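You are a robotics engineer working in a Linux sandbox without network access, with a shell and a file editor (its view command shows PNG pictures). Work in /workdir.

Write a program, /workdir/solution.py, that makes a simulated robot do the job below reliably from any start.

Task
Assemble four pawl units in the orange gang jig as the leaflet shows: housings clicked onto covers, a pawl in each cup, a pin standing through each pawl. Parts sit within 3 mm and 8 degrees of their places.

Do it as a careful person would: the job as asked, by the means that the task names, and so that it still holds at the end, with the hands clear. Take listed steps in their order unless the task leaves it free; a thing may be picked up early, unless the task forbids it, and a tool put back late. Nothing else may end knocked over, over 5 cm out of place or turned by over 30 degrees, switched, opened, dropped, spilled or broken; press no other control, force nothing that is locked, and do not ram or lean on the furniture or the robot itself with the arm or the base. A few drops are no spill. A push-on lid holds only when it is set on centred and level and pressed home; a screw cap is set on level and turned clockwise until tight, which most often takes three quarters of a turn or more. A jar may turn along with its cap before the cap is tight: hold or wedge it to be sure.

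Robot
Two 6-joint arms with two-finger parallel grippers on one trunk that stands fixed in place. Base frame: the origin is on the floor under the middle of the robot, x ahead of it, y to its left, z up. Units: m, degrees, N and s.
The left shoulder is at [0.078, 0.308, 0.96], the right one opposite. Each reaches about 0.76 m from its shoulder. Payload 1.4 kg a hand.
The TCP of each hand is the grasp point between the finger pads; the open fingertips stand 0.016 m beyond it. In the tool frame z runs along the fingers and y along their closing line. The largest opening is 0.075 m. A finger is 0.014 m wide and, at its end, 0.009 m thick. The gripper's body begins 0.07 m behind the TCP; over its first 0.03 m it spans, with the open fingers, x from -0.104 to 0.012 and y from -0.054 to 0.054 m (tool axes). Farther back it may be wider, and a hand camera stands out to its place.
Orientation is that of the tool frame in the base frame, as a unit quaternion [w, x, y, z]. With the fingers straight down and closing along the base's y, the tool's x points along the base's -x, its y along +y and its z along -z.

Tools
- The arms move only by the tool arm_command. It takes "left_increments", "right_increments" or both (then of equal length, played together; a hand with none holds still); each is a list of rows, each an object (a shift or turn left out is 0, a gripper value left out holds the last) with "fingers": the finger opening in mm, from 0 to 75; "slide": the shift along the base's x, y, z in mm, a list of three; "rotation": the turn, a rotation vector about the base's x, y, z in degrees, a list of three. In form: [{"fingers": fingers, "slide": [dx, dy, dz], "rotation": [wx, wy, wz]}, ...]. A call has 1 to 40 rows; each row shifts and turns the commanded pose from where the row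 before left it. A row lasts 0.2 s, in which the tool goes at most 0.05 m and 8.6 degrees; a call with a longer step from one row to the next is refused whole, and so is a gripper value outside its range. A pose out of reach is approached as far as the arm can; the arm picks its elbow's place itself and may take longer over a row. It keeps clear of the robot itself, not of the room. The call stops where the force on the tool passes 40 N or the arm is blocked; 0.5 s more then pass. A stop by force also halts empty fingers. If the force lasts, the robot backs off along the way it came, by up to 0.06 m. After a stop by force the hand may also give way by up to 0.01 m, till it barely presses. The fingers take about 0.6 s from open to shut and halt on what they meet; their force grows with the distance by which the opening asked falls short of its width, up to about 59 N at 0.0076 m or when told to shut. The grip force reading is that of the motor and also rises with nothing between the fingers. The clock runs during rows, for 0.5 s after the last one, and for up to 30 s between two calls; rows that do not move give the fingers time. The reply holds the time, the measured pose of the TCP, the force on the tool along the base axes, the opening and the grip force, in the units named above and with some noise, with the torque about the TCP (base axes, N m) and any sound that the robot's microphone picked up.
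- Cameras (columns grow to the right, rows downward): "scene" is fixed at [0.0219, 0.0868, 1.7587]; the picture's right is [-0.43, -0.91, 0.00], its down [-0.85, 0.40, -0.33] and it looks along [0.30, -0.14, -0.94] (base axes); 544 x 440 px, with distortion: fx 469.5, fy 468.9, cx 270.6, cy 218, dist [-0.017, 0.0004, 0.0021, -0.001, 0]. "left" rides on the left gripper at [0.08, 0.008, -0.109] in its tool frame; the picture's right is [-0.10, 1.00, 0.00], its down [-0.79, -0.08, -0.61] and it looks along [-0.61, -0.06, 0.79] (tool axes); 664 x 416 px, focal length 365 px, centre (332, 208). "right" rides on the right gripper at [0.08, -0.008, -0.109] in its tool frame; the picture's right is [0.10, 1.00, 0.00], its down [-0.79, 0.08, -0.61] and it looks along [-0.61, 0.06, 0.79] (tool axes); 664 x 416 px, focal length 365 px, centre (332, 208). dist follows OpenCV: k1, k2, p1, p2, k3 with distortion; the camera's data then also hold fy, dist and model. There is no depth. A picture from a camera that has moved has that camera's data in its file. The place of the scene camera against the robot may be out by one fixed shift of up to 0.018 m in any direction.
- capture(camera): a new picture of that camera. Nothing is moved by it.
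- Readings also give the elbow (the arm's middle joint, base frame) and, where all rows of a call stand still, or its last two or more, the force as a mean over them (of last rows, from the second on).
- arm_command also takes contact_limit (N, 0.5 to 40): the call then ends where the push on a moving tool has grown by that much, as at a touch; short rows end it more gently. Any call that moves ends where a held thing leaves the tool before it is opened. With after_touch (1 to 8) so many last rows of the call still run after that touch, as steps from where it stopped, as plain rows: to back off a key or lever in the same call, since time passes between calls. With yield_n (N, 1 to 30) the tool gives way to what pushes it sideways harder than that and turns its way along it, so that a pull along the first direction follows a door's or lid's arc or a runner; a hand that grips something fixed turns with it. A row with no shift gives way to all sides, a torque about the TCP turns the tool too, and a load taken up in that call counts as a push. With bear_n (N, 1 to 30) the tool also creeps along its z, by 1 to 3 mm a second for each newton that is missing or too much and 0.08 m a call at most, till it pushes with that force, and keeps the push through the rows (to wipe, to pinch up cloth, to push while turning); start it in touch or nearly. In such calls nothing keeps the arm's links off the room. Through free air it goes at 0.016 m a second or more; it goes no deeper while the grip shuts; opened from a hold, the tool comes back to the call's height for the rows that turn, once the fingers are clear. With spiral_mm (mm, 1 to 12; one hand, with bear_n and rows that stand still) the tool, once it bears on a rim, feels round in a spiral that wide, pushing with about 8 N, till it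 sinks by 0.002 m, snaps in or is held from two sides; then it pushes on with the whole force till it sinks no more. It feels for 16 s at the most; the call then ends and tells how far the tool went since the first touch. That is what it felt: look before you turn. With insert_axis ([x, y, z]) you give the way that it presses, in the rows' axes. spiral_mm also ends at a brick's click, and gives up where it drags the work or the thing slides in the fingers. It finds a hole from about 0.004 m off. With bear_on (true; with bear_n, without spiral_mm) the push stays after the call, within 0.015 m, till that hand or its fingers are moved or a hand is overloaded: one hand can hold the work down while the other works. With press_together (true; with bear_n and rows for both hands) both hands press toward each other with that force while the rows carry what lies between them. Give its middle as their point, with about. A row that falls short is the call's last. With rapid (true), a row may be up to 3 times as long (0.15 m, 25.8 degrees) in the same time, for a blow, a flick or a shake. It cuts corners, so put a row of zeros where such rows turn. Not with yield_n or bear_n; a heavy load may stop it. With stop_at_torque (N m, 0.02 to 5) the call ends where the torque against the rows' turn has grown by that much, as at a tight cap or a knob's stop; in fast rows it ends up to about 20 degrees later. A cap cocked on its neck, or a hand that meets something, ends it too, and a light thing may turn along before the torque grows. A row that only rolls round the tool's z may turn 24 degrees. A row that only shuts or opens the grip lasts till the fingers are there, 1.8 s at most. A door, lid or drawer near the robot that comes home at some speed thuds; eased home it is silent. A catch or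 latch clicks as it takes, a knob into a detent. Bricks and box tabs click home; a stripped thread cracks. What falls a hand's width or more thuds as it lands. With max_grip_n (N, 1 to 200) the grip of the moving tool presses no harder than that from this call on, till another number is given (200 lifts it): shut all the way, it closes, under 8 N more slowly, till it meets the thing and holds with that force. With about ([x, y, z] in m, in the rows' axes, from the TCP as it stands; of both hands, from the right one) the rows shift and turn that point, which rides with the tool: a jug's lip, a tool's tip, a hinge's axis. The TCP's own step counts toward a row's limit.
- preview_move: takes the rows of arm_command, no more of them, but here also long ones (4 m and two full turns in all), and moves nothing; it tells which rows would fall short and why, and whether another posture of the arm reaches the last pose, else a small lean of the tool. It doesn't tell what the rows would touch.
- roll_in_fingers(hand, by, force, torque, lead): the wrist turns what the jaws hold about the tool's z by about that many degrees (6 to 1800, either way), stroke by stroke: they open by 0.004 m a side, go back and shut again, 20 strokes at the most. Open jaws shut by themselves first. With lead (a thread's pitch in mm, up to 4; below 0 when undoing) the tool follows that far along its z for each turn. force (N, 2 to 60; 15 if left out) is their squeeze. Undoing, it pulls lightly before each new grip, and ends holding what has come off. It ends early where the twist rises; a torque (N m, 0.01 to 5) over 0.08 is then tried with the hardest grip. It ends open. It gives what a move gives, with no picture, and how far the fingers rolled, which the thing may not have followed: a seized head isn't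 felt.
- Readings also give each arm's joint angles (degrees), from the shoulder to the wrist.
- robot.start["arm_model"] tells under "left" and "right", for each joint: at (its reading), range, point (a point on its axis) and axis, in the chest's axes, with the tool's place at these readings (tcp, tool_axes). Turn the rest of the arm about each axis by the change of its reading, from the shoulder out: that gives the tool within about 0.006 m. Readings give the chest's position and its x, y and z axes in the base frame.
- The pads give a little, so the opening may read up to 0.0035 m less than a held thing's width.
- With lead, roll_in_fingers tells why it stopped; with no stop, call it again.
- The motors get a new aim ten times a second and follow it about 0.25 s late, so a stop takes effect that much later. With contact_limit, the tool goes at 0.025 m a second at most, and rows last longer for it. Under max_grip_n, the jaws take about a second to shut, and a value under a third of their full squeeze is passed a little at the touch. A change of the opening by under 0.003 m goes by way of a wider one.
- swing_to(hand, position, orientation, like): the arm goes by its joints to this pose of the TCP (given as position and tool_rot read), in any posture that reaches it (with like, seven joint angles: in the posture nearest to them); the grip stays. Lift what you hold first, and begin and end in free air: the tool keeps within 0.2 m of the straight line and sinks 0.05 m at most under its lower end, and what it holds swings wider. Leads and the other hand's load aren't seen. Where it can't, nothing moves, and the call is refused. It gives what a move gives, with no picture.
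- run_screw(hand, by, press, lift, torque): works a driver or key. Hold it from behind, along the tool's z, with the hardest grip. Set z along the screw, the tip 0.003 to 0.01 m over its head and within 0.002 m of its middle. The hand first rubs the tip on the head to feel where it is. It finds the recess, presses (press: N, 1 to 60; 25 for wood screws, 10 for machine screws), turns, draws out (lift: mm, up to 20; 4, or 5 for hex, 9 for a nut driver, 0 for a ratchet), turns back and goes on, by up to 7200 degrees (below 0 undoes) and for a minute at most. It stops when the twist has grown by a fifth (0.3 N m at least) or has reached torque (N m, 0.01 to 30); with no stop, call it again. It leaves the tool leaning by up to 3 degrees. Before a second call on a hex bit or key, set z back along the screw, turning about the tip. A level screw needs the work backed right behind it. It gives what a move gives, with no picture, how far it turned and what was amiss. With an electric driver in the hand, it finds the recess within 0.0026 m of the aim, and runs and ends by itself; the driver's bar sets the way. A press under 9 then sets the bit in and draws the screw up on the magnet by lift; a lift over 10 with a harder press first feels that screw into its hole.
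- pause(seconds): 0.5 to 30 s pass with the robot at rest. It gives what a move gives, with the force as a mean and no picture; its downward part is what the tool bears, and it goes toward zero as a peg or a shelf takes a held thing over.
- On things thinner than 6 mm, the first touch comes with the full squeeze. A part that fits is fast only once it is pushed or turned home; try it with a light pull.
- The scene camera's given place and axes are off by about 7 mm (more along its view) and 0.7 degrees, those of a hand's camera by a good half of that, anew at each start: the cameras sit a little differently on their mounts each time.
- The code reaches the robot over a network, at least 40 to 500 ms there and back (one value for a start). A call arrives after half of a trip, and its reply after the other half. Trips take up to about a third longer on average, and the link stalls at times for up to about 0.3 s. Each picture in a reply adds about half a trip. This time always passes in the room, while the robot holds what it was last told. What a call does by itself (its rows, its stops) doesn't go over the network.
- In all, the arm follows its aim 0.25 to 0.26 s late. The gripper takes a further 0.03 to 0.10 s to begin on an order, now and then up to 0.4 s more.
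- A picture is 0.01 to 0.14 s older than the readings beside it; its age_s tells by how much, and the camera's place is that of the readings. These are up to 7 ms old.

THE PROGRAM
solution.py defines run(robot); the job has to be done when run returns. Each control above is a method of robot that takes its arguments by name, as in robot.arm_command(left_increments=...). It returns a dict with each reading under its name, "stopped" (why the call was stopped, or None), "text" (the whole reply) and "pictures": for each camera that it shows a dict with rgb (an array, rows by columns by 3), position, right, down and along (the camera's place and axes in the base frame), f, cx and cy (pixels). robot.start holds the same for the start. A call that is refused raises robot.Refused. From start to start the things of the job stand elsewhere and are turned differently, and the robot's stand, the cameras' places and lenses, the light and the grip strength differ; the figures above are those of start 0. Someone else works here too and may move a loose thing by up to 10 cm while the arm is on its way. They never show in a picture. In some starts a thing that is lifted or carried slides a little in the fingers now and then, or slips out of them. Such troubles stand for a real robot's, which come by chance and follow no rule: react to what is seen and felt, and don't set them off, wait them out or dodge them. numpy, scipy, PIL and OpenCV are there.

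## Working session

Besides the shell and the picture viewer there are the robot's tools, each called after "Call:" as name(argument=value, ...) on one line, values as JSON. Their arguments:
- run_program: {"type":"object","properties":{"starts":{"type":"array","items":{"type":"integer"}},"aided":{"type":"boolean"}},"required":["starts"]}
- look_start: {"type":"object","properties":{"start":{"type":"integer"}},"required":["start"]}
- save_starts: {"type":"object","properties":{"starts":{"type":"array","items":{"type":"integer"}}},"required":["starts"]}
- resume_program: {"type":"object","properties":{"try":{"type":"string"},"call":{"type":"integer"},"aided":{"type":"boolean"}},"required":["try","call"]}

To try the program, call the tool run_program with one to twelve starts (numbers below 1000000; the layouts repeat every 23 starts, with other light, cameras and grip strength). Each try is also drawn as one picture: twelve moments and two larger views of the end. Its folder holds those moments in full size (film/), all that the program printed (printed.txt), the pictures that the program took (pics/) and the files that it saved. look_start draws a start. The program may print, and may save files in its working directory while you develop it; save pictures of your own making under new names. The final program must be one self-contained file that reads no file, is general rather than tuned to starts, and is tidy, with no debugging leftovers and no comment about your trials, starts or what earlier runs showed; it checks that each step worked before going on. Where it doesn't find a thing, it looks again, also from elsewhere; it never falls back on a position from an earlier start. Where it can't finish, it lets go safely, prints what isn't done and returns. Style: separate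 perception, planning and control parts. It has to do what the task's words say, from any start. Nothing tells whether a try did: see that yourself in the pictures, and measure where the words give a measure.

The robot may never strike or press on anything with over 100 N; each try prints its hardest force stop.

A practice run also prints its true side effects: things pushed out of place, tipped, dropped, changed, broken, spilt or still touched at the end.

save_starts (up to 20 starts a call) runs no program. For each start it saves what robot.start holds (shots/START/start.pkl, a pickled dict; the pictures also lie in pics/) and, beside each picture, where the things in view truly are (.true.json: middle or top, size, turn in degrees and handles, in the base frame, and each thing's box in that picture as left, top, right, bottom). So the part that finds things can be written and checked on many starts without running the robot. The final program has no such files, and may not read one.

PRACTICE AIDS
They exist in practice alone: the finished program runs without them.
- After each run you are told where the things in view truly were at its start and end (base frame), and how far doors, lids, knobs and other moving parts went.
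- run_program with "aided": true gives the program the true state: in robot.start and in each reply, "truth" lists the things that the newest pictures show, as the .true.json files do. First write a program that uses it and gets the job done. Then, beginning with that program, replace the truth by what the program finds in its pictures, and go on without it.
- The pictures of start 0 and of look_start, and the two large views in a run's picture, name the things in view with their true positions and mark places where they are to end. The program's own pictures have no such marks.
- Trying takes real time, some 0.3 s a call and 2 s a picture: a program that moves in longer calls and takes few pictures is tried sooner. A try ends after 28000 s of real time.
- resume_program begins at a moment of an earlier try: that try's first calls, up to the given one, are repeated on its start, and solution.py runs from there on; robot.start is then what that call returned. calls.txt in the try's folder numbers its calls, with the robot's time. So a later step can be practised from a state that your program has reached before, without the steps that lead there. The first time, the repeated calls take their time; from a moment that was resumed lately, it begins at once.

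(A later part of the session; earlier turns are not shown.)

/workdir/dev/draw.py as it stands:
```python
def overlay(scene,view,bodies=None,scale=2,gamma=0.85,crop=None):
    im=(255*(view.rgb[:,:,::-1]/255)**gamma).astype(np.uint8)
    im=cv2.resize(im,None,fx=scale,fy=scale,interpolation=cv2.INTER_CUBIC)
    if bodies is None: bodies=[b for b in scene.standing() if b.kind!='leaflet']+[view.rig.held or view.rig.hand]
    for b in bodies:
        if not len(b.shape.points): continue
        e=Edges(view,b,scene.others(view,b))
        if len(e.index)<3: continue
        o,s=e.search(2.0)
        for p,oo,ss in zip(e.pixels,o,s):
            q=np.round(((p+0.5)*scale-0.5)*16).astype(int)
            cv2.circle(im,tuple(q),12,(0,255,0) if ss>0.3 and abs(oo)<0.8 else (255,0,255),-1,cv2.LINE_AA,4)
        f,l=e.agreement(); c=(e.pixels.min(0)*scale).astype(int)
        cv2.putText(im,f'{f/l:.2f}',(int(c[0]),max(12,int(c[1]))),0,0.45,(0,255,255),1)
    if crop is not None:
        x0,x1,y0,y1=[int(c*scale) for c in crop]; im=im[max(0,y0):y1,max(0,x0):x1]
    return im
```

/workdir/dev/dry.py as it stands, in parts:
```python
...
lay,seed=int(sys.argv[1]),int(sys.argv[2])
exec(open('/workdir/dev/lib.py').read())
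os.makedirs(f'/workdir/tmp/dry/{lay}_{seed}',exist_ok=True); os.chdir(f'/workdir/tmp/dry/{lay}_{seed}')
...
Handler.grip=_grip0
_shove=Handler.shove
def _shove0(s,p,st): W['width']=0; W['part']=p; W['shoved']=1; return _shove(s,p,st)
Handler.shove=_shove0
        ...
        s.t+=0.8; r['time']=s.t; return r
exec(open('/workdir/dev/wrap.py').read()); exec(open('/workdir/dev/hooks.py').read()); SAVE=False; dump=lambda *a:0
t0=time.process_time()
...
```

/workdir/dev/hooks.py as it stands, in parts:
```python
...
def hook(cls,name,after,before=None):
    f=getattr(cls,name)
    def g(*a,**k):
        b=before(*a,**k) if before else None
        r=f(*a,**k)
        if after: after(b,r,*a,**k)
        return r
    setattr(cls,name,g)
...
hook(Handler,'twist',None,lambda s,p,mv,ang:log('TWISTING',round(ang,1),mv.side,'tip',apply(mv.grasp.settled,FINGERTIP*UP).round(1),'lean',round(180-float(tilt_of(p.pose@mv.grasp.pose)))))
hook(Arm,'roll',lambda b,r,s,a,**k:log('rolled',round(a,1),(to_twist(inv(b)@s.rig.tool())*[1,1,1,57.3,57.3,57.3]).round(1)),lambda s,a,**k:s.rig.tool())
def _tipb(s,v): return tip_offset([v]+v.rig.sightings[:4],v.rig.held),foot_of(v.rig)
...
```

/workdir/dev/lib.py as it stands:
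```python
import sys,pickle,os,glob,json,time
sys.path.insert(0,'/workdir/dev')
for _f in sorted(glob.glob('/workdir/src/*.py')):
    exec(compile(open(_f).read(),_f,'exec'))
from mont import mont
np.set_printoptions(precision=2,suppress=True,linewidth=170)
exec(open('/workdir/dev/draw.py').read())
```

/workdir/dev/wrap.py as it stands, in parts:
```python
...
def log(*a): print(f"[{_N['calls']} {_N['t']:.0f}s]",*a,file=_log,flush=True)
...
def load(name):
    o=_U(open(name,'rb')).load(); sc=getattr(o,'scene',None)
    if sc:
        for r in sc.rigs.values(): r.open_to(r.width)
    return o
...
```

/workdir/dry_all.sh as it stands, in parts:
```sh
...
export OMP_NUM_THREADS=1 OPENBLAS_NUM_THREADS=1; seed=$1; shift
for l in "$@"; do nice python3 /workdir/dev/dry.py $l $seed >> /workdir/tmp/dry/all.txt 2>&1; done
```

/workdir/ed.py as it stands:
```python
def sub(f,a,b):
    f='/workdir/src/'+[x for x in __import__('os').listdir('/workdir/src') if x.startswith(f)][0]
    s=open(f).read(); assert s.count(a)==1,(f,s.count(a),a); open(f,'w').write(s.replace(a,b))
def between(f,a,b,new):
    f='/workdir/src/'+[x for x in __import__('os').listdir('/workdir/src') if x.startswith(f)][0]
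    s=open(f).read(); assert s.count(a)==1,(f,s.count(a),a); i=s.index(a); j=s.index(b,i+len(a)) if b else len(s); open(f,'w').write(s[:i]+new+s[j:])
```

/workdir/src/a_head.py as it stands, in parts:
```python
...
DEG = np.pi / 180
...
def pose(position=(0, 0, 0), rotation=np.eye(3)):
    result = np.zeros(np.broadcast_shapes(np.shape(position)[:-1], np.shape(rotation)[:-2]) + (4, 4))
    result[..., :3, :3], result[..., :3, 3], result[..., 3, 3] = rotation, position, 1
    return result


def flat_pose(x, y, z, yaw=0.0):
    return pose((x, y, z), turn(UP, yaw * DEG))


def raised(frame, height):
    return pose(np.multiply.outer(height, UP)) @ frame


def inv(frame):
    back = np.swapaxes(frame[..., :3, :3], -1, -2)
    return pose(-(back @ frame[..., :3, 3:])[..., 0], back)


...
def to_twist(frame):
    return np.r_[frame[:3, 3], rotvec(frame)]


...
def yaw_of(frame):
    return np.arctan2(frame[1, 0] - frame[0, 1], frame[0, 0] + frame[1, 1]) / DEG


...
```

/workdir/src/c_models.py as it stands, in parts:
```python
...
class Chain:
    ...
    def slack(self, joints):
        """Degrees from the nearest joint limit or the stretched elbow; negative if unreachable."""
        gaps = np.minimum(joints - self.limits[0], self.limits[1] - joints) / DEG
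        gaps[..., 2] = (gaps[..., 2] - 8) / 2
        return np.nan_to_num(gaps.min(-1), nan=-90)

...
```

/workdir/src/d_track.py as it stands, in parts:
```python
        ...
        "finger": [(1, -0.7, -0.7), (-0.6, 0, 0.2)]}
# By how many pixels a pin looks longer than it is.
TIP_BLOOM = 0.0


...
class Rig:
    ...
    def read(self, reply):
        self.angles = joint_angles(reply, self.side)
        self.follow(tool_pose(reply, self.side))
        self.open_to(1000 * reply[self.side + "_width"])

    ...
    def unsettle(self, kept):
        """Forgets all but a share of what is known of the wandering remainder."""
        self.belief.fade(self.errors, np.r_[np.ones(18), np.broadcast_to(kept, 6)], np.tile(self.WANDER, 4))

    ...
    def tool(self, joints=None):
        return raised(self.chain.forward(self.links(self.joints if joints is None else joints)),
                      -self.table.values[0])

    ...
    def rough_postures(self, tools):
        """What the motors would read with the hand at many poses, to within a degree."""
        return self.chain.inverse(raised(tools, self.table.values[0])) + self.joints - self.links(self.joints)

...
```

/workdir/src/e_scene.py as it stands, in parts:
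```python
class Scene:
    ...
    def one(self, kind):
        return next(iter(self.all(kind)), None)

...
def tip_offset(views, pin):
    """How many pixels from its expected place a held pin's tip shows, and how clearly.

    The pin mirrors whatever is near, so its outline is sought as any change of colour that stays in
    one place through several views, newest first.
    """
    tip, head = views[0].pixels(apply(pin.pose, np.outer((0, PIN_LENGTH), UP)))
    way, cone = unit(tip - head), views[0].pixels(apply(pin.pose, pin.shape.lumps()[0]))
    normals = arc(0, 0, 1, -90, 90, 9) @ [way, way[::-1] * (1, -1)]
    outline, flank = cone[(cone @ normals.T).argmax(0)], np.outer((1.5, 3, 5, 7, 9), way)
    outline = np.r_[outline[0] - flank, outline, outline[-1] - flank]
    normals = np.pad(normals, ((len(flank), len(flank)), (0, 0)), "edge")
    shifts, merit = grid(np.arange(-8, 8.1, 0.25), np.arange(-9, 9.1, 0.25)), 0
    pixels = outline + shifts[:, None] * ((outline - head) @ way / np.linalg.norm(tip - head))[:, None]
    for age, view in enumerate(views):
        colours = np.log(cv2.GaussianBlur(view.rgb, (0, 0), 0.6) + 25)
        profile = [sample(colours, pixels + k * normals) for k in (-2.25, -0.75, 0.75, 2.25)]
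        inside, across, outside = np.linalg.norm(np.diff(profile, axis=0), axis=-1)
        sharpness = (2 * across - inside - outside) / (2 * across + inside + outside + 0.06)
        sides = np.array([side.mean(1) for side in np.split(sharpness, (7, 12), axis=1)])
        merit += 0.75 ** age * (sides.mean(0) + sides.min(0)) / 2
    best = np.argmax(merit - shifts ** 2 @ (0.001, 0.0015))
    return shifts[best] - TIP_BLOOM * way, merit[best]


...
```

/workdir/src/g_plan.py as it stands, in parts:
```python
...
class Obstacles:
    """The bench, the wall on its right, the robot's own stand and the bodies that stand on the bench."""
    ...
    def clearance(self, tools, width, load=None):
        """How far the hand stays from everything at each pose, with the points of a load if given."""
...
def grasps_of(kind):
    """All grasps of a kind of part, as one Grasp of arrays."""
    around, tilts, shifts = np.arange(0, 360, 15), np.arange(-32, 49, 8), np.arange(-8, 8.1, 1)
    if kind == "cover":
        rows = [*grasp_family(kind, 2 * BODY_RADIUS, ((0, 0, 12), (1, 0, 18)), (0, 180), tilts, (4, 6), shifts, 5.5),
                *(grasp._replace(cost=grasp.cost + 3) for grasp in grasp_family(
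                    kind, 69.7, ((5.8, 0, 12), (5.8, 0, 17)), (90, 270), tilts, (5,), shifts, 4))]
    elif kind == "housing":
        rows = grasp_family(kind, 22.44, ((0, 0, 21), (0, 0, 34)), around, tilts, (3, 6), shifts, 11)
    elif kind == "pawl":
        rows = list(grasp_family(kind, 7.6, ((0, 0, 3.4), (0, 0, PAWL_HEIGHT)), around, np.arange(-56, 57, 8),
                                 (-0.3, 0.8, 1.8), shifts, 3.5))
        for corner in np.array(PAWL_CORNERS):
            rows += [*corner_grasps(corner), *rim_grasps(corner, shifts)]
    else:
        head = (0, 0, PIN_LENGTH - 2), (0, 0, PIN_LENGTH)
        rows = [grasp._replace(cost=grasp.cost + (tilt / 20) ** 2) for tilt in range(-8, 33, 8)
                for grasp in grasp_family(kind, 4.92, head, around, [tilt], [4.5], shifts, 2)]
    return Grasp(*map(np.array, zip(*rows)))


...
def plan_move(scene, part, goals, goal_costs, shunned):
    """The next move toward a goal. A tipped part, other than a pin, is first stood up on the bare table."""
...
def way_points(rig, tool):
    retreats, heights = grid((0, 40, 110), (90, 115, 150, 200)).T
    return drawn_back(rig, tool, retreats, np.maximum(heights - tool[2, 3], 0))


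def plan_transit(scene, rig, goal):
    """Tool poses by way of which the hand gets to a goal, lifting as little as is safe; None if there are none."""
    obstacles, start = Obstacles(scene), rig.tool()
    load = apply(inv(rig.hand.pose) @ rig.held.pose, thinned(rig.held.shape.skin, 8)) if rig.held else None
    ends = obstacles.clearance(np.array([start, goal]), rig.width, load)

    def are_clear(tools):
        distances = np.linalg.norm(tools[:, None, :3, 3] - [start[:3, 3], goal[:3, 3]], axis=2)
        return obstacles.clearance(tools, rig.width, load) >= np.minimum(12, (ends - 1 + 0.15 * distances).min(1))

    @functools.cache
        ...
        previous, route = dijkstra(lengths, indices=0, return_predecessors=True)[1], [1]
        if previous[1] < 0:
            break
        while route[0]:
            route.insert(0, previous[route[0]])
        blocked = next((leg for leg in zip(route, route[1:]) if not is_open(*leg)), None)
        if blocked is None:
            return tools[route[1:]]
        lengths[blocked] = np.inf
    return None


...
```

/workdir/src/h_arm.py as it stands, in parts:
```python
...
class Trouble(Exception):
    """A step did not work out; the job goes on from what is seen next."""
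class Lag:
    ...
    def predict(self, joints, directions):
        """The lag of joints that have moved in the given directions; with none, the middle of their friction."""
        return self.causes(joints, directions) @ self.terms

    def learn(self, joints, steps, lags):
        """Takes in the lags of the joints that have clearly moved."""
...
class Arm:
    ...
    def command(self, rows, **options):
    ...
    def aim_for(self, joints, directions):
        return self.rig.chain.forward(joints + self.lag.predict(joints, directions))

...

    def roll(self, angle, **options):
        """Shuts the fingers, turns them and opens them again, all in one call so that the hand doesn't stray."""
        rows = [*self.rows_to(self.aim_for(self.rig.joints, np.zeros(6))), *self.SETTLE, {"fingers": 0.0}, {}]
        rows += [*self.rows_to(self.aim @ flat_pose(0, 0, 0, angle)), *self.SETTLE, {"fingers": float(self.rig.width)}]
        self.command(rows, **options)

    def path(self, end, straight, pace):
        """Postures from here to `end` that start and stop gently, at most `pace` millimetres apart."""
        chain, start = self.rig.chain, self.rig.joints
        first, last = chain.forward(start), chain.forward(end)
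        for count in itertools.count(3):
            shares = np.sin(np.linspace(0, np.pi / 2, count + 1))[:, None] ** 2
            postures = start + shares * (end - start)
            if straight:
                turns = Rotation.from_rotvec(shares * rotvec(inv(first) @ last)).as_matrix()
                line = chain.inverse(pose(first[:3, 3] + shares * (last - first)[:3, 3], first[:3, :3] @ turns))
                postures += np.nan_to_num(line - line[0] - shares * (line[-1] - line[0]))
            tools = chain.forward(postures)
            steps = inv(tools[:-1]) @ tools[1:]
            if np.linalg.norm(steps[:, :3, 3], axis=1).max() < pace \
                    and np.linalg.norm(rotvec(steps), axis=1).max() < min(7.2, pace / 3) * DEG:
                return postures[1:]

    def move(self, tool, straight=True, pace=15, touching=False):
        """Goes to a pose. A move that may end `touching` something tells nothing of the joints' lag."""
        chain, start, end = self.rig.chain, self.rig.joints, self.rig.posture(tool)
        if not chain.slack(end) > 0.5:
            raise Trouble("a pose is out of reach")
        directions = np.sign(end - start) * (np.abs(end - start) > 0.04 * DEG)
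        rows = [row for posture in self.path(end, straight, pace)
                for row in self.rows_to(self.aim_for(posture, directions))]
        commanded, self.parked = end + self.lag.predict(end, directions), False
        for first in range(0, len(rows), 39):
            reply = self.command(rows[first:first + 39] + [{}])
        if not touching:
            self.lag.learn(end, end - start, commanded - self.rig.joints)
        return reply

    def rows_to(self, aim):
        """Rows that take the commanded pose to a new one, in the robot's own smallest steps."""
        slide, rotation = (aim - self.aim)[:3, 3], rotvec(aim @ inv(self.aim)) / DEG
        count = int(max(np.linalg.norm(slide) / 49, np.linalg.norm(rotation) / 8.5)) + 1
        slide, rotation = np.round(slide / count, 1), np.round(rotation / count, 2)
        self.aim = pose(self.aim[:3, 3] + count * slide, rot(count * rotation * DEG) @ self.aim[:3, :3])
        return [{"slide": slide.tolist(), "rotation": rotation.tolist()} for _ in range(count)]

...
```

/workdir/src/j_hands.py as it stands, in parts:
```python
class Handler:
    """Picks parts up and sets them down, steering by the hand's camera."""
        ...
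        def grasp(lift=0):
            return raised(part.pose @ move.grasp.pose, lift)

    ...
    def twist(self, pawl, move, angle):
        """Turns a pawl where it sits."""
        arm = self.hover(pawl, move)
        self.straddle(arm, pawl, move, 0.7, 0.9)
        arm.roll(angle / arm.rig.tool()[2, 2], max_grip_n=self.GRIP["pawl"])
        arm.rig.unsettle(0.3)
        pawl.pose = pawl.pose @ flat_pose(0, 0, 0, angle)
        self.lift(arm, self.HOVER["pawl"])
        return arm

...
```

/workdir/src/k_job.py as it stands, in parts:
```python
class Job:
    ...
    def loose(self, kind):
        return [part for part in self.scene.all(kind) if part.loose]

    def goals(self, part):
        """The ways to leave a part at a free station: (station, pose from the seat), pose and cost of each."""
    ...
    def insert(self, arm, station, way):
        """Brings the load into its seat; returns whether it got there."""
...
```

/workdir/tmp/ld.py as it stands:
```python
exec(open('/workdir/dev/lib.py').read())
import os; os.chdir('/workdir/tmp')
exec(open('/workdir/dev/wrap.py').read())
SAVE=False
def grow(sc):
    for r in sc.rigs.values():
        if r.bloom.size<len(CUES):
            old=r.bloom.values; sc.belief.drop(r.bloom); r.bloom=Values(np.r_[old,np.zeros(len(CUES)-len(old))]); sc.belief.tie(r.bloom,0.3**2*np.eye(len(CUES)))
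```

```bash
cd /workdir; cat > tmp/e3.py <<'EOF'
import sys; sys.path.insert(0,'/workdir')
from ed import *
sub('d_', '''# By how many pixels a pin looks longer than it is.
TIP_BLOOM = 0.0
''','')
sub('e_','return shifts[best] - TIP_BLOOM * way, merit[best]','return shifts[best], merit[best]')
sub('g_','grasp.cost + (tilt / 20) ** 2)','grasp.cost + ((tilt - 8) / 16) ** 2)')
s=open('/workdir/dev/dry.py').read()
s=s.replace("_shove=Handler.shove\n","""shank_shows=lambda *a:True
_tw=Handler.twist
def _tw0(s,p,mv,a): W['width']=6.6; W['part']=p; return _tw(s,p,mv,a)
Handler.twist=_tw0
_shove=Handler.shove
""")
open('/workdir/dev/dry.py','w').write(s)
EOF
python3 tmp/e3.py; export OMP_NUM_THREADS=1 OPENBLAS_NUM_THREADS=1; (python3 dev/dry.py 2 1 & python3 dev/dry.py 4 0; wait); grep -h "TWIST\|rolled\|REST\|COLLIDE\|TROUBLE\|GRIP pin" tmp/dry/2_1/log.txt | cut -c1-200
```

```text
4 0 X 547 ry -100 done [4, 4, 4, 0] calls 513 t 777 cpu 105 grips 20 shove 0 coll 5 moved 0 | Trouble: no clear way was found. Trouble: no clear way was found. Trouble: no clear way was found. Trouble: no clear way was found. Trouble: no clear way was found. Trouble: no clear way was found. Trouble: no clear way was found. STOPPED 
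2 1 X 497 ry -250 done [4, 4, 4, 4] calls 836 t 1269 cpu 164 grips 20 shove 0 coll 5 moved 1 | Trouble: no clear way was found. Trouble: a cover is not where it was. 
[46 73s] TROUBLE no clear way was found
[138 219s] TROUBLE a cover is not where it was
[299 473s] TWIST 0
[299 473s] TWISTING 10.0 right tip [0.  0.  6.8] lean 0
[311 495s] COLLIDE right 0.0 [368. -64.  69.] w 15.6
[312 499s] rolled -10.0 [ -1.6   0.3   1.7  -0.4  -0.1 -10. ]
[362 573s] TWIST 1
[362 573s] TWISTING -10.0 right tip [0.  0.  6.8] lean 0
[375 598s] rolled 10.0 [-0.3 -1.2 -2.5  0.4 -0.   9.6]
[466 731s] GRIP pin [ 497. -184.    8.] yaw 0.0 tilt 0.0 right True w 5 tip [ 0.   0.6 19.5] roll 0 goal [369.5 -64.   40.5] yaw 45.0 tilt 0.0 lean 8 8
[506 781s] REST [-0.4 -0.6  4.5] -> [-0.4 -0.6  4.5]
[520 794s] REST [-0.5 -0.6 -5.8] -> [-0.5 -0.6 -5.8]
[528 809s] GRIP pin [ 497. -228.    8.] yaw 0.0 tilt 0.0 right True w 5 tip [ 0.   0.6 19.5] roll 0 goal [369.5  36.   40.5] yaw 45.0 tilt 0.0 lean 8 8
[567 857s] REST [-0.  -0.2  4.5] -> [-0.  -0.2  4.5]
[580 869s] REST [-0.  -0.2 -5.8] -> [-0.  -0.2 -5.8]
[588 884s] TWIST 1
[588 884s] TWISTING 10.0 right tip [0.  0.  6.8] lean 0
[600 904s] COLLIDE right 0.0 [369.  34.  68.] w 15.6
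[601 907s] rolled -10.0 [ 1.9  0.7  2.5 -0.4  0.1 -9.6]
[601 907s] COLLIDE right 0.0 [370.  34.  69.] w 15.6
[608 922s] GRIP pin [ 497. -272.    8.] yaw 0.0 tilt 0.0 right True w 5 tip [ 0.2 -0.6 19.5] roll 0 goal [265.5 -64.   40.5] yaw 45.0 tilt 0.0 lean 8 8
[646 965s] REST [-0.3 -0.1  4.4] -> [-0.3 -0.1  4.4]
[661 979s] REST [-0.4 -0.2 -5.9] -> [-0.4 -0.2 -5.9]
[669 997s] GRIP pin [ 497. -316.    8.] yaw 0.0 tilt 0.0 right True w 5 tip [ 0.4 -0.4 19.5] roll 0 goal [265.5  36.   40.5] yaw 15.0 tilt 0.0 lean 8 8
[706 1039s] REST [-0.5 -0.5  4.5] -> [-0.5 -0.5  4.5]
[721 1053s] REST [-0.3 -0.2 -5.8] -> [-0.3 -0.2 -5.8]
[729 1070s] TWIST 3
[729 1070s] TWISTING 10.0 left tip [0.  0.  6.8] lean 0
[742 1090s] COLLIDE left 0.0 [265.  37.  69.] w 15.6
[743 1093s] rolled -10.0 [ -1.3   0.2   1.1  -0.4  -0.1 -10. ]
[777 1160s] TWIST 1
[777 1160s] TWISTING -10.0 right tip [0.  0.  6.8] lean 0
[790 1185s] rolled 10.0 [ 1.8 -0.4 -2.4  0.4  0.1  9.8]
[797 1201s] TWIST 2
[797 1201s] TWISTING 10.0 right tip [0.  0.  6.8] lean 0
[808 1217s] COLLIDE right 0.0 [266. -65.  69.] w 15.6
[809 1221s] rolled -10.0 [ 1.  -0.2  1.  -0.3  0.3 -9.6]
[816 1234s] TWIST 3
[816 1234s] TWISTING -10.0 right tip [0.  0.  6.8] lean 0
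[828 1252s] rolled 10.0 [0.2 2.7 0.6 0.  0.2 9.1]
```

```bash
cd /workdir; cat > tmp/e4.py <<'EOF'
import sys; sys.path.insert(0,'/workdir')
from ed import *
between('h_','    def roll(self, angle','    def path(self','''    def carry(self, tool, **options):
        """Shuts the fingers, goes to a pose close by and opens them, all in one call so that the hand doesn't stray."""
        end, shut, opened = self.posture_for(tool), {"fingers": 0.0}, {"fingers": float(self.rig.width)}
        rows = [*self.rows_to(self.aim_for(self.rig.joints, np.zeros(6))), *self.SETTLE, shut, {}]
        self.command([*rows, *self.rows_along(end, True, 7), *self.SETTLE, opened], **options)

''')
between('h_','    def move(self, tool','    def rows_to(self','''    def posture_for(self, tool):
        posture = self.rig.posture(tool)
        if not self.rig.chain.slack(posture) > 0.5:
            raise Trouble("a pose is out of reach")
        return posture

    def directions_to(self, end):
        return np.sign(end - self.rig.joints) * (np.abs(end - self.rig.joints) > 0.04 * DEG)

    def move(self, tool, straight=True, pace=15, touching=False):
        """Goes to a pose. A move that may end `touching` something tells nothing of the joints' lag."""
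        start, end = self.rig.joints, self.posture_for(tool)
        rows, commanded = self.rows_along(end, straight, pace), end + self.lag.predict(end, self.directions_to(end))
        self.parked = False
        for first in range(0, len(rows), 39):
            reply = self.command(rows[first:first + 39] + [{}])
        if not touching:
            self.lag.learn(end, end - start, commanded - self.rig.joints)
        return reply

    def rows_along(self, end, straight, pace):
        """Rows that bring the joints to a posture."""
        directions = self.directions_to(end)
        return [row for posture in self.path(end, straight, pace)
                for row in self.rows_to(self.aim_for(posture, directions))]

''')
sub('j_','''        arm.roll(angle / arm.rig.tool()[2, 2], max_grip_n=self.GRIP["pawl"])
        arm.rig.unsettle(0.3)
        pawl.pose = pawl.pose @ flat_pose(0, 0, 0, angle)
''','''        turned = pawl.pose @ flat_pose(0, 0, 0, angle)
        arm.carry(turned @ inv(pawl.pose) @ arm.rig.tool(), max_grip_n=self.GRIP["pawl"])
        arm.rig.unsettle(0.3)
        pawl.pose = turned
''')
s=open('/workdir/dev/hooks.py').read()
s=s.replace("""hook(Arm,'roll',lambda b,r,s,a,**k:log('rolled',round(a,1),(to_twist(inv(b)@s.rig.tool())*[1,1,1,57.3,57.3,57.3]).round(1)),lambda s,a,**k:s.rig.tool())""","""hook(Arm,'carry',lambda b,r,s,a,**k:log('carried',(to_twist(inv(a)@s.rig.tool())*[1,1,1,57.3,57.3,57.3]).round(1)))""")
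open('/workdir/dev/hooks.py','w').write(s)
EOF
python3 tmp/e4.py; grep -B8 -A3 -m2 "TROUBLE" tmp/dry/4_0/log.txt | grep -v look | cut -c1-220; echo; grep -B8 -A3 -m1 "TROUBLE" tmp/dry/2_1/log.txt | grep -v look| cut -c1-220; tail -30 tmp/dry/all.txt | cut -c1-200
```

```text
[87 157s] move r [450.9  64.   44.7] by 25.0 err [ 0.05  0.   -0.03] rot [ 0. -0.  0.] F [0, 0, 0] w 68.7
[88 157s] DOWN [ 0.  0. -0.] yaw 0.0 tilt 0.0 inhand [ 6.5  5.9 26.9] w 68.7
[89 159s] fingers 75 75.0 jitter [0. 0. 0.]
[90 162s] move r [450.9  64.   89.6] by 45.0 err [-0.02 -0.04  0.02] rot [-0.  0.  0.] F [0, 0, 0] w 75.0
[91 162s] EXAMINED cover [0. 0. 0.] yaw 0.0 tilt 0.0 [  0.9 100. ] at [445.  69.] hyaw False shank False
[91 162s] GRIP cover [ 714.6 -207.1    0. ] yaw -173.0 tilt 0.0 right False w 58 tip [-5.8  0.  16. ] roll 0 goal [423.8 -65.4   0. ] yaw -120.0 tilt 0.0 lean 48 48
[91 162s] TROUBLE no clear way was found
[92 164s] fingers 75 75.0 jitter [0. 0. 0.]
[93 166s] move r [450.9  64.  129.7] by 40.0 err [0.06 0.03 0.48] rot [ 0.04 -0.04  0.  ] F [0, 0, 0] w 75.0
[93 166s] GRIP cover [ 714.6 -207.1    0. ] yaw -173.0 tilt 0.0 right False w 58 tip [-5.8  0.  16. ] roll 0 goal [423.8 -65.4   0. ] yaw -120.0 tilt 0.0 lean 48 48
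[93 166s] TROUBLE no clear way was found
[93 166s] GRIP cover [ 714.6 -207.1    0. ] yaw -173.0 tilt 0.0 right False w 58 tip [-5.8  0.  16. ] roll 0 goal [423.8 -65.4   0. ] yaw -120.0 tilt 0.0 lean 48 48
[93 166s] TROUBLE no clear way was found
[93 166s] GRIP cover [ 714.6 -207.1    0. ] yaw -173.0 tilt 0.0 right False w 58 tip [-5.8  0.  16. ] roll 0 goal [423.8 -65.4   0. ] yaw -120.0 tilt 0.0 lean 48 48

[42 68s] move l [400.7 -75.9  44.7] by 25.3 err [ 0.15 -0.08  0.24] rot [-0.02 -0.02  0.  ] F [0, 0, 0] w 68.7
[43 68s] DOWN [ 0.2 -0.1  0.2] yaw 0.0 tilt 0.0 inhand [ 6.5 -5.7 27. ] w 68.7
[44 70s] fingers 75 75.0 jitter [0. 0. 0.]
[45 73s] move l [400.9 -76.   89.9] by 45.0 err [-0.13  0.12 -0.33] rot [ 0.03  0.03 -0.  ] F [0, 0, 0] w 75.0
[46 73s] EXAMINED cover [0. 0. 0.] yaw 0.0 tilt 0.0 [  0.9 100. ] at [395. -81.] hyaw False shank False
[46 73s] GRIP cover [ 242.4 -191.9    0. ] yaw 7.0 tilt 0.0 left True w 70 tip [ 5.8 -1.4  9.7] roll 0 goal [291.   19.   17.4] yaw 0.0 tilt 0.0 lean 16 16
[46 73s] TROUBLE no clear way was found
[47 75s] fingers 75 75.0 jitter [0. 0. 0.]
[48 77s] move l [400.7 -75.9 129.6] by 40.0 err [-0.08  0.07 -0.3 ] rot [ 0.02  0.02 -0.  ] F [0, 0, 0] w 75.0
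[48 77s] GRIP cover [ 242.4 -191.9    0. ] yaw 7.0 tilt 0.0 right True w 70 tip [ 5.8  2.6 10.3] roll 0 goal [291.   19.   17.4] yaw 0.0 tilt 0.0 lean 32 32tail: cannot open 'tmp/dry/all.txt' for reading: No such file or directory
```

```bash
cd /workdir; cat > tmp/q1.py <<'EOF'
exec(open('/workdir/tmp/ld.py').read())
J=load('/workdir/tmp/dry/4_0/end.pkl'); sc=J.scene
for b in sc.bodies:
    if b.kind in('cover','leaflet','rack','strip','jig'): print(b.kind,b.pose[:3,3].round(),round(yaw_of(b.pose)))
part=J.loose('cover')[0]; _,pl,c=J.goals(part); mv=plan_move(sc,part,pl,c,[]); rig=sc.rigs[mv.side]
goal=raised(part.pose@mv.grasp.pose,45); print(goal[:3,3],rig.chain.slack(rig.rough_postures(goal[None])),rig.rough_postures(goal[None])/DEG)
ob=Obstacles(sc); v=way_points(rig,goal); print(v[:,:3,3].round(),ob.clearance(v,75),ob.clearance(goal[None],75),rig.rough_postures(v)/DEG)
print(plan_transit(sc,rig,goal))
EOF
python3 tmp/q1.py; for n in 4 27 50; do python3 - <<EOF
import json,glob
for f in glob.glob('/workdir/shots/$n/pics/000_scene.true.json'):
    t=json.load(open(f)); t=t if isinstance(t,list) else t['things']
    print($n,[(x['name'][-7:],x['centre'][:2]) for x in t if 'cover' in x['name']])
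EOF
done; ls tmp/dry | head -50 | tr '\n' ' '
```

```text
cover [ 715. -207.    0.] -173
leaflet [599.  81.   0.] 0
jig [393. 119.   0.] 0
strip [546. 340.   0.] 0
rack [ 547. -100.    0.] 0
cover [341.  69.  17.] 0
cover [445. 169.  17.] 0
cover [445.  69.  17.] 0
[ 707.59 -207.93   72.62] [21.21] [[ 8.13 65.7  52.42 13.89 91.05  0.96]]
[[ 708. -208.   90.]
 [ 708. -208.  115.]
 [ 708. -208.  150.]
 [ 708. -208.  200.]
 [ 668. -214.   90.]
 [ 668. -214.  115.]
 [ 668. -214.  150.]
 [ 668. -214.  200.]
 [ 599. -223.   90.]
 [ 599. -223.  115.]
 [ 599. -223.  150.]
 [ 599. -223.  200.]] [ 6.28  7.58  7.58  8.71  8.18  8.18  8.18  8.18 22.58 29.06 36.36 50.84] [6.28] [[ 8.13 64.32 51.09 16.6  91.05  0.96]
 [ 8.13 62.8  48.31 20.91 91.05  0.96]
 [ 8.13 61.83 42.19 27.98 91.05  0.96]
 [ 8.13 66.52 21.53 43.96 91.05  0.96]
 [ 8.14 53.15 72.71  6.15 91.06  0.97]
 [ 8.14 50.96 70.78 10.27 91.06  0.97]
 [ 8.14 48.58 66.89 16.54 91.06  0.97]
 [ 8.14 46.92 58.4  26.69 91.06  0.97]
 [ 8.17 39.03 98.89 -5.91 91.08  0.99]
 [ 8.17 36.15 97.25 -1.39 91.08  0.99]
 [ 8.17 32.74 94.03  5.24 91.08  0.99]
 [ 8.17 29.3  87.47 15.24 91.08  0.99]]
None
4 [('l cover', [0.707, -0.208]), ('l cover', [0.359, -0.05]), ('l cover', [0.471, -0.053]), ('l cover', [0.542, -0.262])]
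27 [('l cover', [0.707, -0.208]), ('l cover', [0.359, -0.05]), ('l cover', [0.471, -0.053]), ('l cover', [0.542, -0.262])]
1_0 2_0 2_1 4_0 log.txt ov state.pkl 
```

```bash
cd /workdir; cat > tmp/e5.py <<'EOF'
import sys; sys.path.insert(0,'/workdir')
from ed import *
sub('g_','''def plan_transit(scene, rig, goal):
    """Tool poses by way of which the hand gets to a goal, lifting as little as is safe; None if there are none."""
''','''def plan_transit(scene, rig, goal, margin=12):
    """Tool poses by way of which the hand gets to a goal, lifting as little as is safe; None if there are none.

    Away from its ends the way keeps a margin from everything, or else half of that.
    """
''')
sub('g_','''        return obstacles.clearance(tools, rig.width, load) >= np.minimum(12, (ends - 1 + 0.15 * distances).min(1))
''','''        needed = np.minimum(margin, (ends - 1 + margin / 80 * distances).min(1))
        return obstacles.clearance(tools, rig.width, load) >= needed
''')
sub('g_','''        lengths[blocked] = np.inf
    return None
''','''        lengths[blocked] = np.inf
    return plan_transit(scene, rig, goal, margin / 2) if margin > 4 else None
''')
sub('g_','keeps a margin from everything, or else half of that.','keeps a margin from everything, or else a smaller one.')
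EOF
python3 tmp/e5.py; python3 tmp/q1.py | tail -22 | head -30; export OMP_NUM_THREADS=1 OPENBLAS_NUM_THREADS=1; (python3 dev/dry.py 3 2 & python3 dev/dry.py 4 0; wait); grep -h "TWISTING\|carried\|COLLIDE\|TROUBLE" tmp/dry/4_0/log.txt | cut -c1-200
```

```text
 [ 599. -223.  150.]
 [ 599. -223.  200.]] [ 6.28  7.58  7.58  8.71  8.18  8.18  8.18  8.18 22.58 29.06 36.36 50.84] [6.28] [[ 8.13 64.32 51.09 16.6  91.05  0.96]
 [ 8.13 62.8  48.31 20.91 91.05  0.96]
 [ 8.13 61.83 42.19 27.98 91.05  0.96]
 [ 8.13 66.52 21.53 43.96 91.05  0.96]
 [ 8.14 53.15 72.71  6.15 91.06  0.97]
 [ 8.14 50.96 70.78 10.27 91.06  0.97]
 [ 8.14 48.58 66.89 16.54 91.06  0.97]
 [ 8.14 46.92 58.4  26.69 91.06  0.97]
 [ 8.17 39.03 98.89 -5.91 91.08  0.99]
 [ 8.17 36.15 97.25 -1.39 91.08  0.99]
 [ 8.17 32.74 94.03  5.24 91.08  0.99]
 [ 8.17 29.3  87.47 15.24 91.08  0.99]]
[[[  -0.66   -0.12    0.74  667.99]
  [  -0.08    0.99    0.09 -213.54]
  [  -0.74    0.     -0.67   90.  ]
  [   0.      0.      0.      1.  ]]

 [[  -0.66   -0.12    0.74  707.59]
  [  -0.08    0.99    0.09 -207.93]
  [  -0.74    0.     -0.67   72.62]
  [   0.      0.      0.      1.  ]]]
4 0 X 547 ry -100 done [4, 4, 4, 4] calls 707 t 1053 cpu 140 grips 18 shove 0 coll 6 moved 0 | 
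3 2 X 497 ry -100 done [4, 4, 4, 4] calls 746 t 1173 cpu 144 grips 19 shove 0 coll 1 moved 2 | Trouble: a housing is not where it was. Trouble: a pawl is not where it was. 
[325 532s] COLLIDE left 0.0 [552. 405.  32.] w 6.6
[327 534s] COLLIDE left 0.0 [552. 405.  34.] w 6.6
[544 810s] COLLIDE right -1.0 [310.  86.  78.] w 3.9
[545 811s] COLLIDE right -1.6 [310.  86.  77.] w 3.9
[547 812s] COLLIDE right -1.6 [310.  86.  77.] w 12.9
[608 889s] COLLIDE right 0.0 [317. 180.  76.] w 12.9
```

```bash
cd /workdir; ls runs | tail -3; grep -v "look\|move " tmp/dry/4_0/log.txt | awk '{n=substr($1,2)+0; if(n>=505&&n<=612) print}' | cut -c1-190 | head -60
```

```text
036_start112
036_start94
036_start96
[505 770s] creep True n 2 from [0. 0. 3.] to [-0.9 -0.4  0.4]
[507 772s] fingers 0 3.9 jitter [0. 0. 0.]
[508 772s] GRIPPED w 3.9 [ 0.6 -0.3 -0.6  0.1  0.3 -0. ]
[510 775s] PICKED pin w 3.9 inhand [ 0.6 -0.3 -0.6  0.1  0.3 -0. ]
[520 787s] creep True n 5 from [-6.9 -0.5  3. ] to [-0.3 -0.1  0.6]
[532 799s] creep True n 11 from [-0.3 -0.1  9.1] to [-0.4 -0.4  0.5]
[533 799s] DOWN [-0.4 -0.4  0.5] yaw -0.2 tilt 1.5 inhand [ 5.8  0.4 36.5] w 3.9
[533 799s] REST [-0.4 -0.4  4.5] -> [-0.4 -0.4  4.5]
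[544 810s] COLLIDE right -1.0 [310.  86.  78.] w 3.9
[545 811s] COLLIDE right -1.6 [310.  86.  77.] w 3.9
[546 812s] creep True n 13 from [-0.5 -0.3 10.8] to [-0.6 -0.4  0.5]
[547 812s] DOWN [-0.6 -0.4  0.5] yaw -0.2 tilt 1.6 inhand [ 5.8  0.4 36.5] w 3.9
[547 812s] REST [-0.5 -0.5 -5.8] -> [-0.5 -0.5 -5.8]
[547 812s] COLLIDE right -1.6 [310.  86.  77.] w 12.9
[548 814s] fingers 12.9 12.9 jitter [0. 0. 0.]
[552 821s] fingers 75 75.0 jitter [0. 0. 0.]
[555 827s] adopt pin 3 2 ('[315.6  86.   40.5] yaw 0.0 tilt 0.0', array([  0.9, 100. ]))
[555 827s] EXAMINED pin [0. 0. 0.] yaw 0.0 tilt 0.0 [  0.9 100. ] at [316.  86.] hyaw False shank True
[555 827s] adopt pawl 3 3 ('[315.5  86.   46. ] yaw 0.0 tilt 0.0', array([  0.9, 100. ]))
[555 827s] EXAMINED pawl [-0.1  0.   0. ] yaw 0.0 tilt 0.0 [  0.9 100. ] at [316.  86.] hyaw 0.0 shank False
[555 827s] GRIP pin [ 547. -122.    8.] yaw 0.0 tilt 0.0 right True w 5 tip [ 0.   1.8 19.9] roll 0 goal [315.6 186.   40.5] yaw -30.0 tilt 0.0 lean 24 24
[558 837s] fingers 12.9 12.9 jitter [0. 0. 0.]
[565 844s] creep True n 2 from [-0.  0.  3.] to [-0.9 -0.2  0.6]
[567 846s] fingers 0 3.9 jitter [0. 0. 0.]
[568 846s] GRIPPED w 3.9 [-0.   0.8 -0.6 -0.2  0.1  0.1]
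[570 849s] PICKED pin w 3.9 inhand [-0.   0.8 -0.6 -0.2  0.1  0.1]
[581 864s] creep True n 5 from [ 2.7 -8.5  3. ] to [ 0.  -0.4  1. ]
[594 876s] creep True n 12 from [ 0.  -0.4  9.5] to [ 0.  -0.4  0.2]
[595 876s] DOWN [-0.1 -0.4  0.2] yaw 0.5 tilt 1.8 inhand [ 9.7 -1.  35.3] w 3.9
[595 876s] REST [ 0.1 -0.4  4.2] -> [ 0.1 -0.4  4.2]
[607 888s] creep True n 12 from [-0.1 -0.3 10.5] to [-0.  -0.3  0.4]
[608 889s] DOWN [-0.1 -0.3  0.4] yaw 0.5 tilt 1.7 inhand [ 9.7 -1.  35.3] w 3.9
[608 889s] REST [ 0.1 -0.4 -5.9] -> [ 0.1 -0.4 -5.9]
[608 889s] COLLIDE right 0.0 [317. 180.  76.] w 12.9
[609 891s] fingers 12.9 12.9 jitter [0. 0. 0.]
```

```bash
cd /workdir && ls && wc -l src/*.py && cat mk.sh && cat dev/x4.py
```

```text
__pycache__
cr.py
dev
dry_all.sh
ed.py
lg.sh
mk.sh
old
ov.sh
pics
res.sh
runs
shots
solution.py
src
src_bak1
src_bak2
src_bak3
src_bak4
src_bak5
start0
tmp
   123 src/a_head.py
   163 src/b_shape.py
   243 src/c_models.py
   494 src/d_track.py
   310 src/e_scene.py
   139 src/f_small.py
   461 src/g_plan.py
   220 src/h_arm.py
   122 src/i_job.py
   215 src/j_hands.py
   274 src/k_job.py
  2764 total
#!/bin/bash
# mk.sh [experiment]: build solution.py; with an experiment file, add the development wrapper
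cd /workdir; cat src/*.py > solution.py
if [ -n "$1" ]; then cat dev/draw.py dev/wrap.py dev/hooks.py "$@" >> solution.py; fi
python3 -m py_compile solution.py && wc -l solution.py
def run(robot):
    J=Job(Spy(robot))
    try: J.run()
    except Exception: traceback.print_exc()
    show(J.scene); dump(J,'state.pkl')
```

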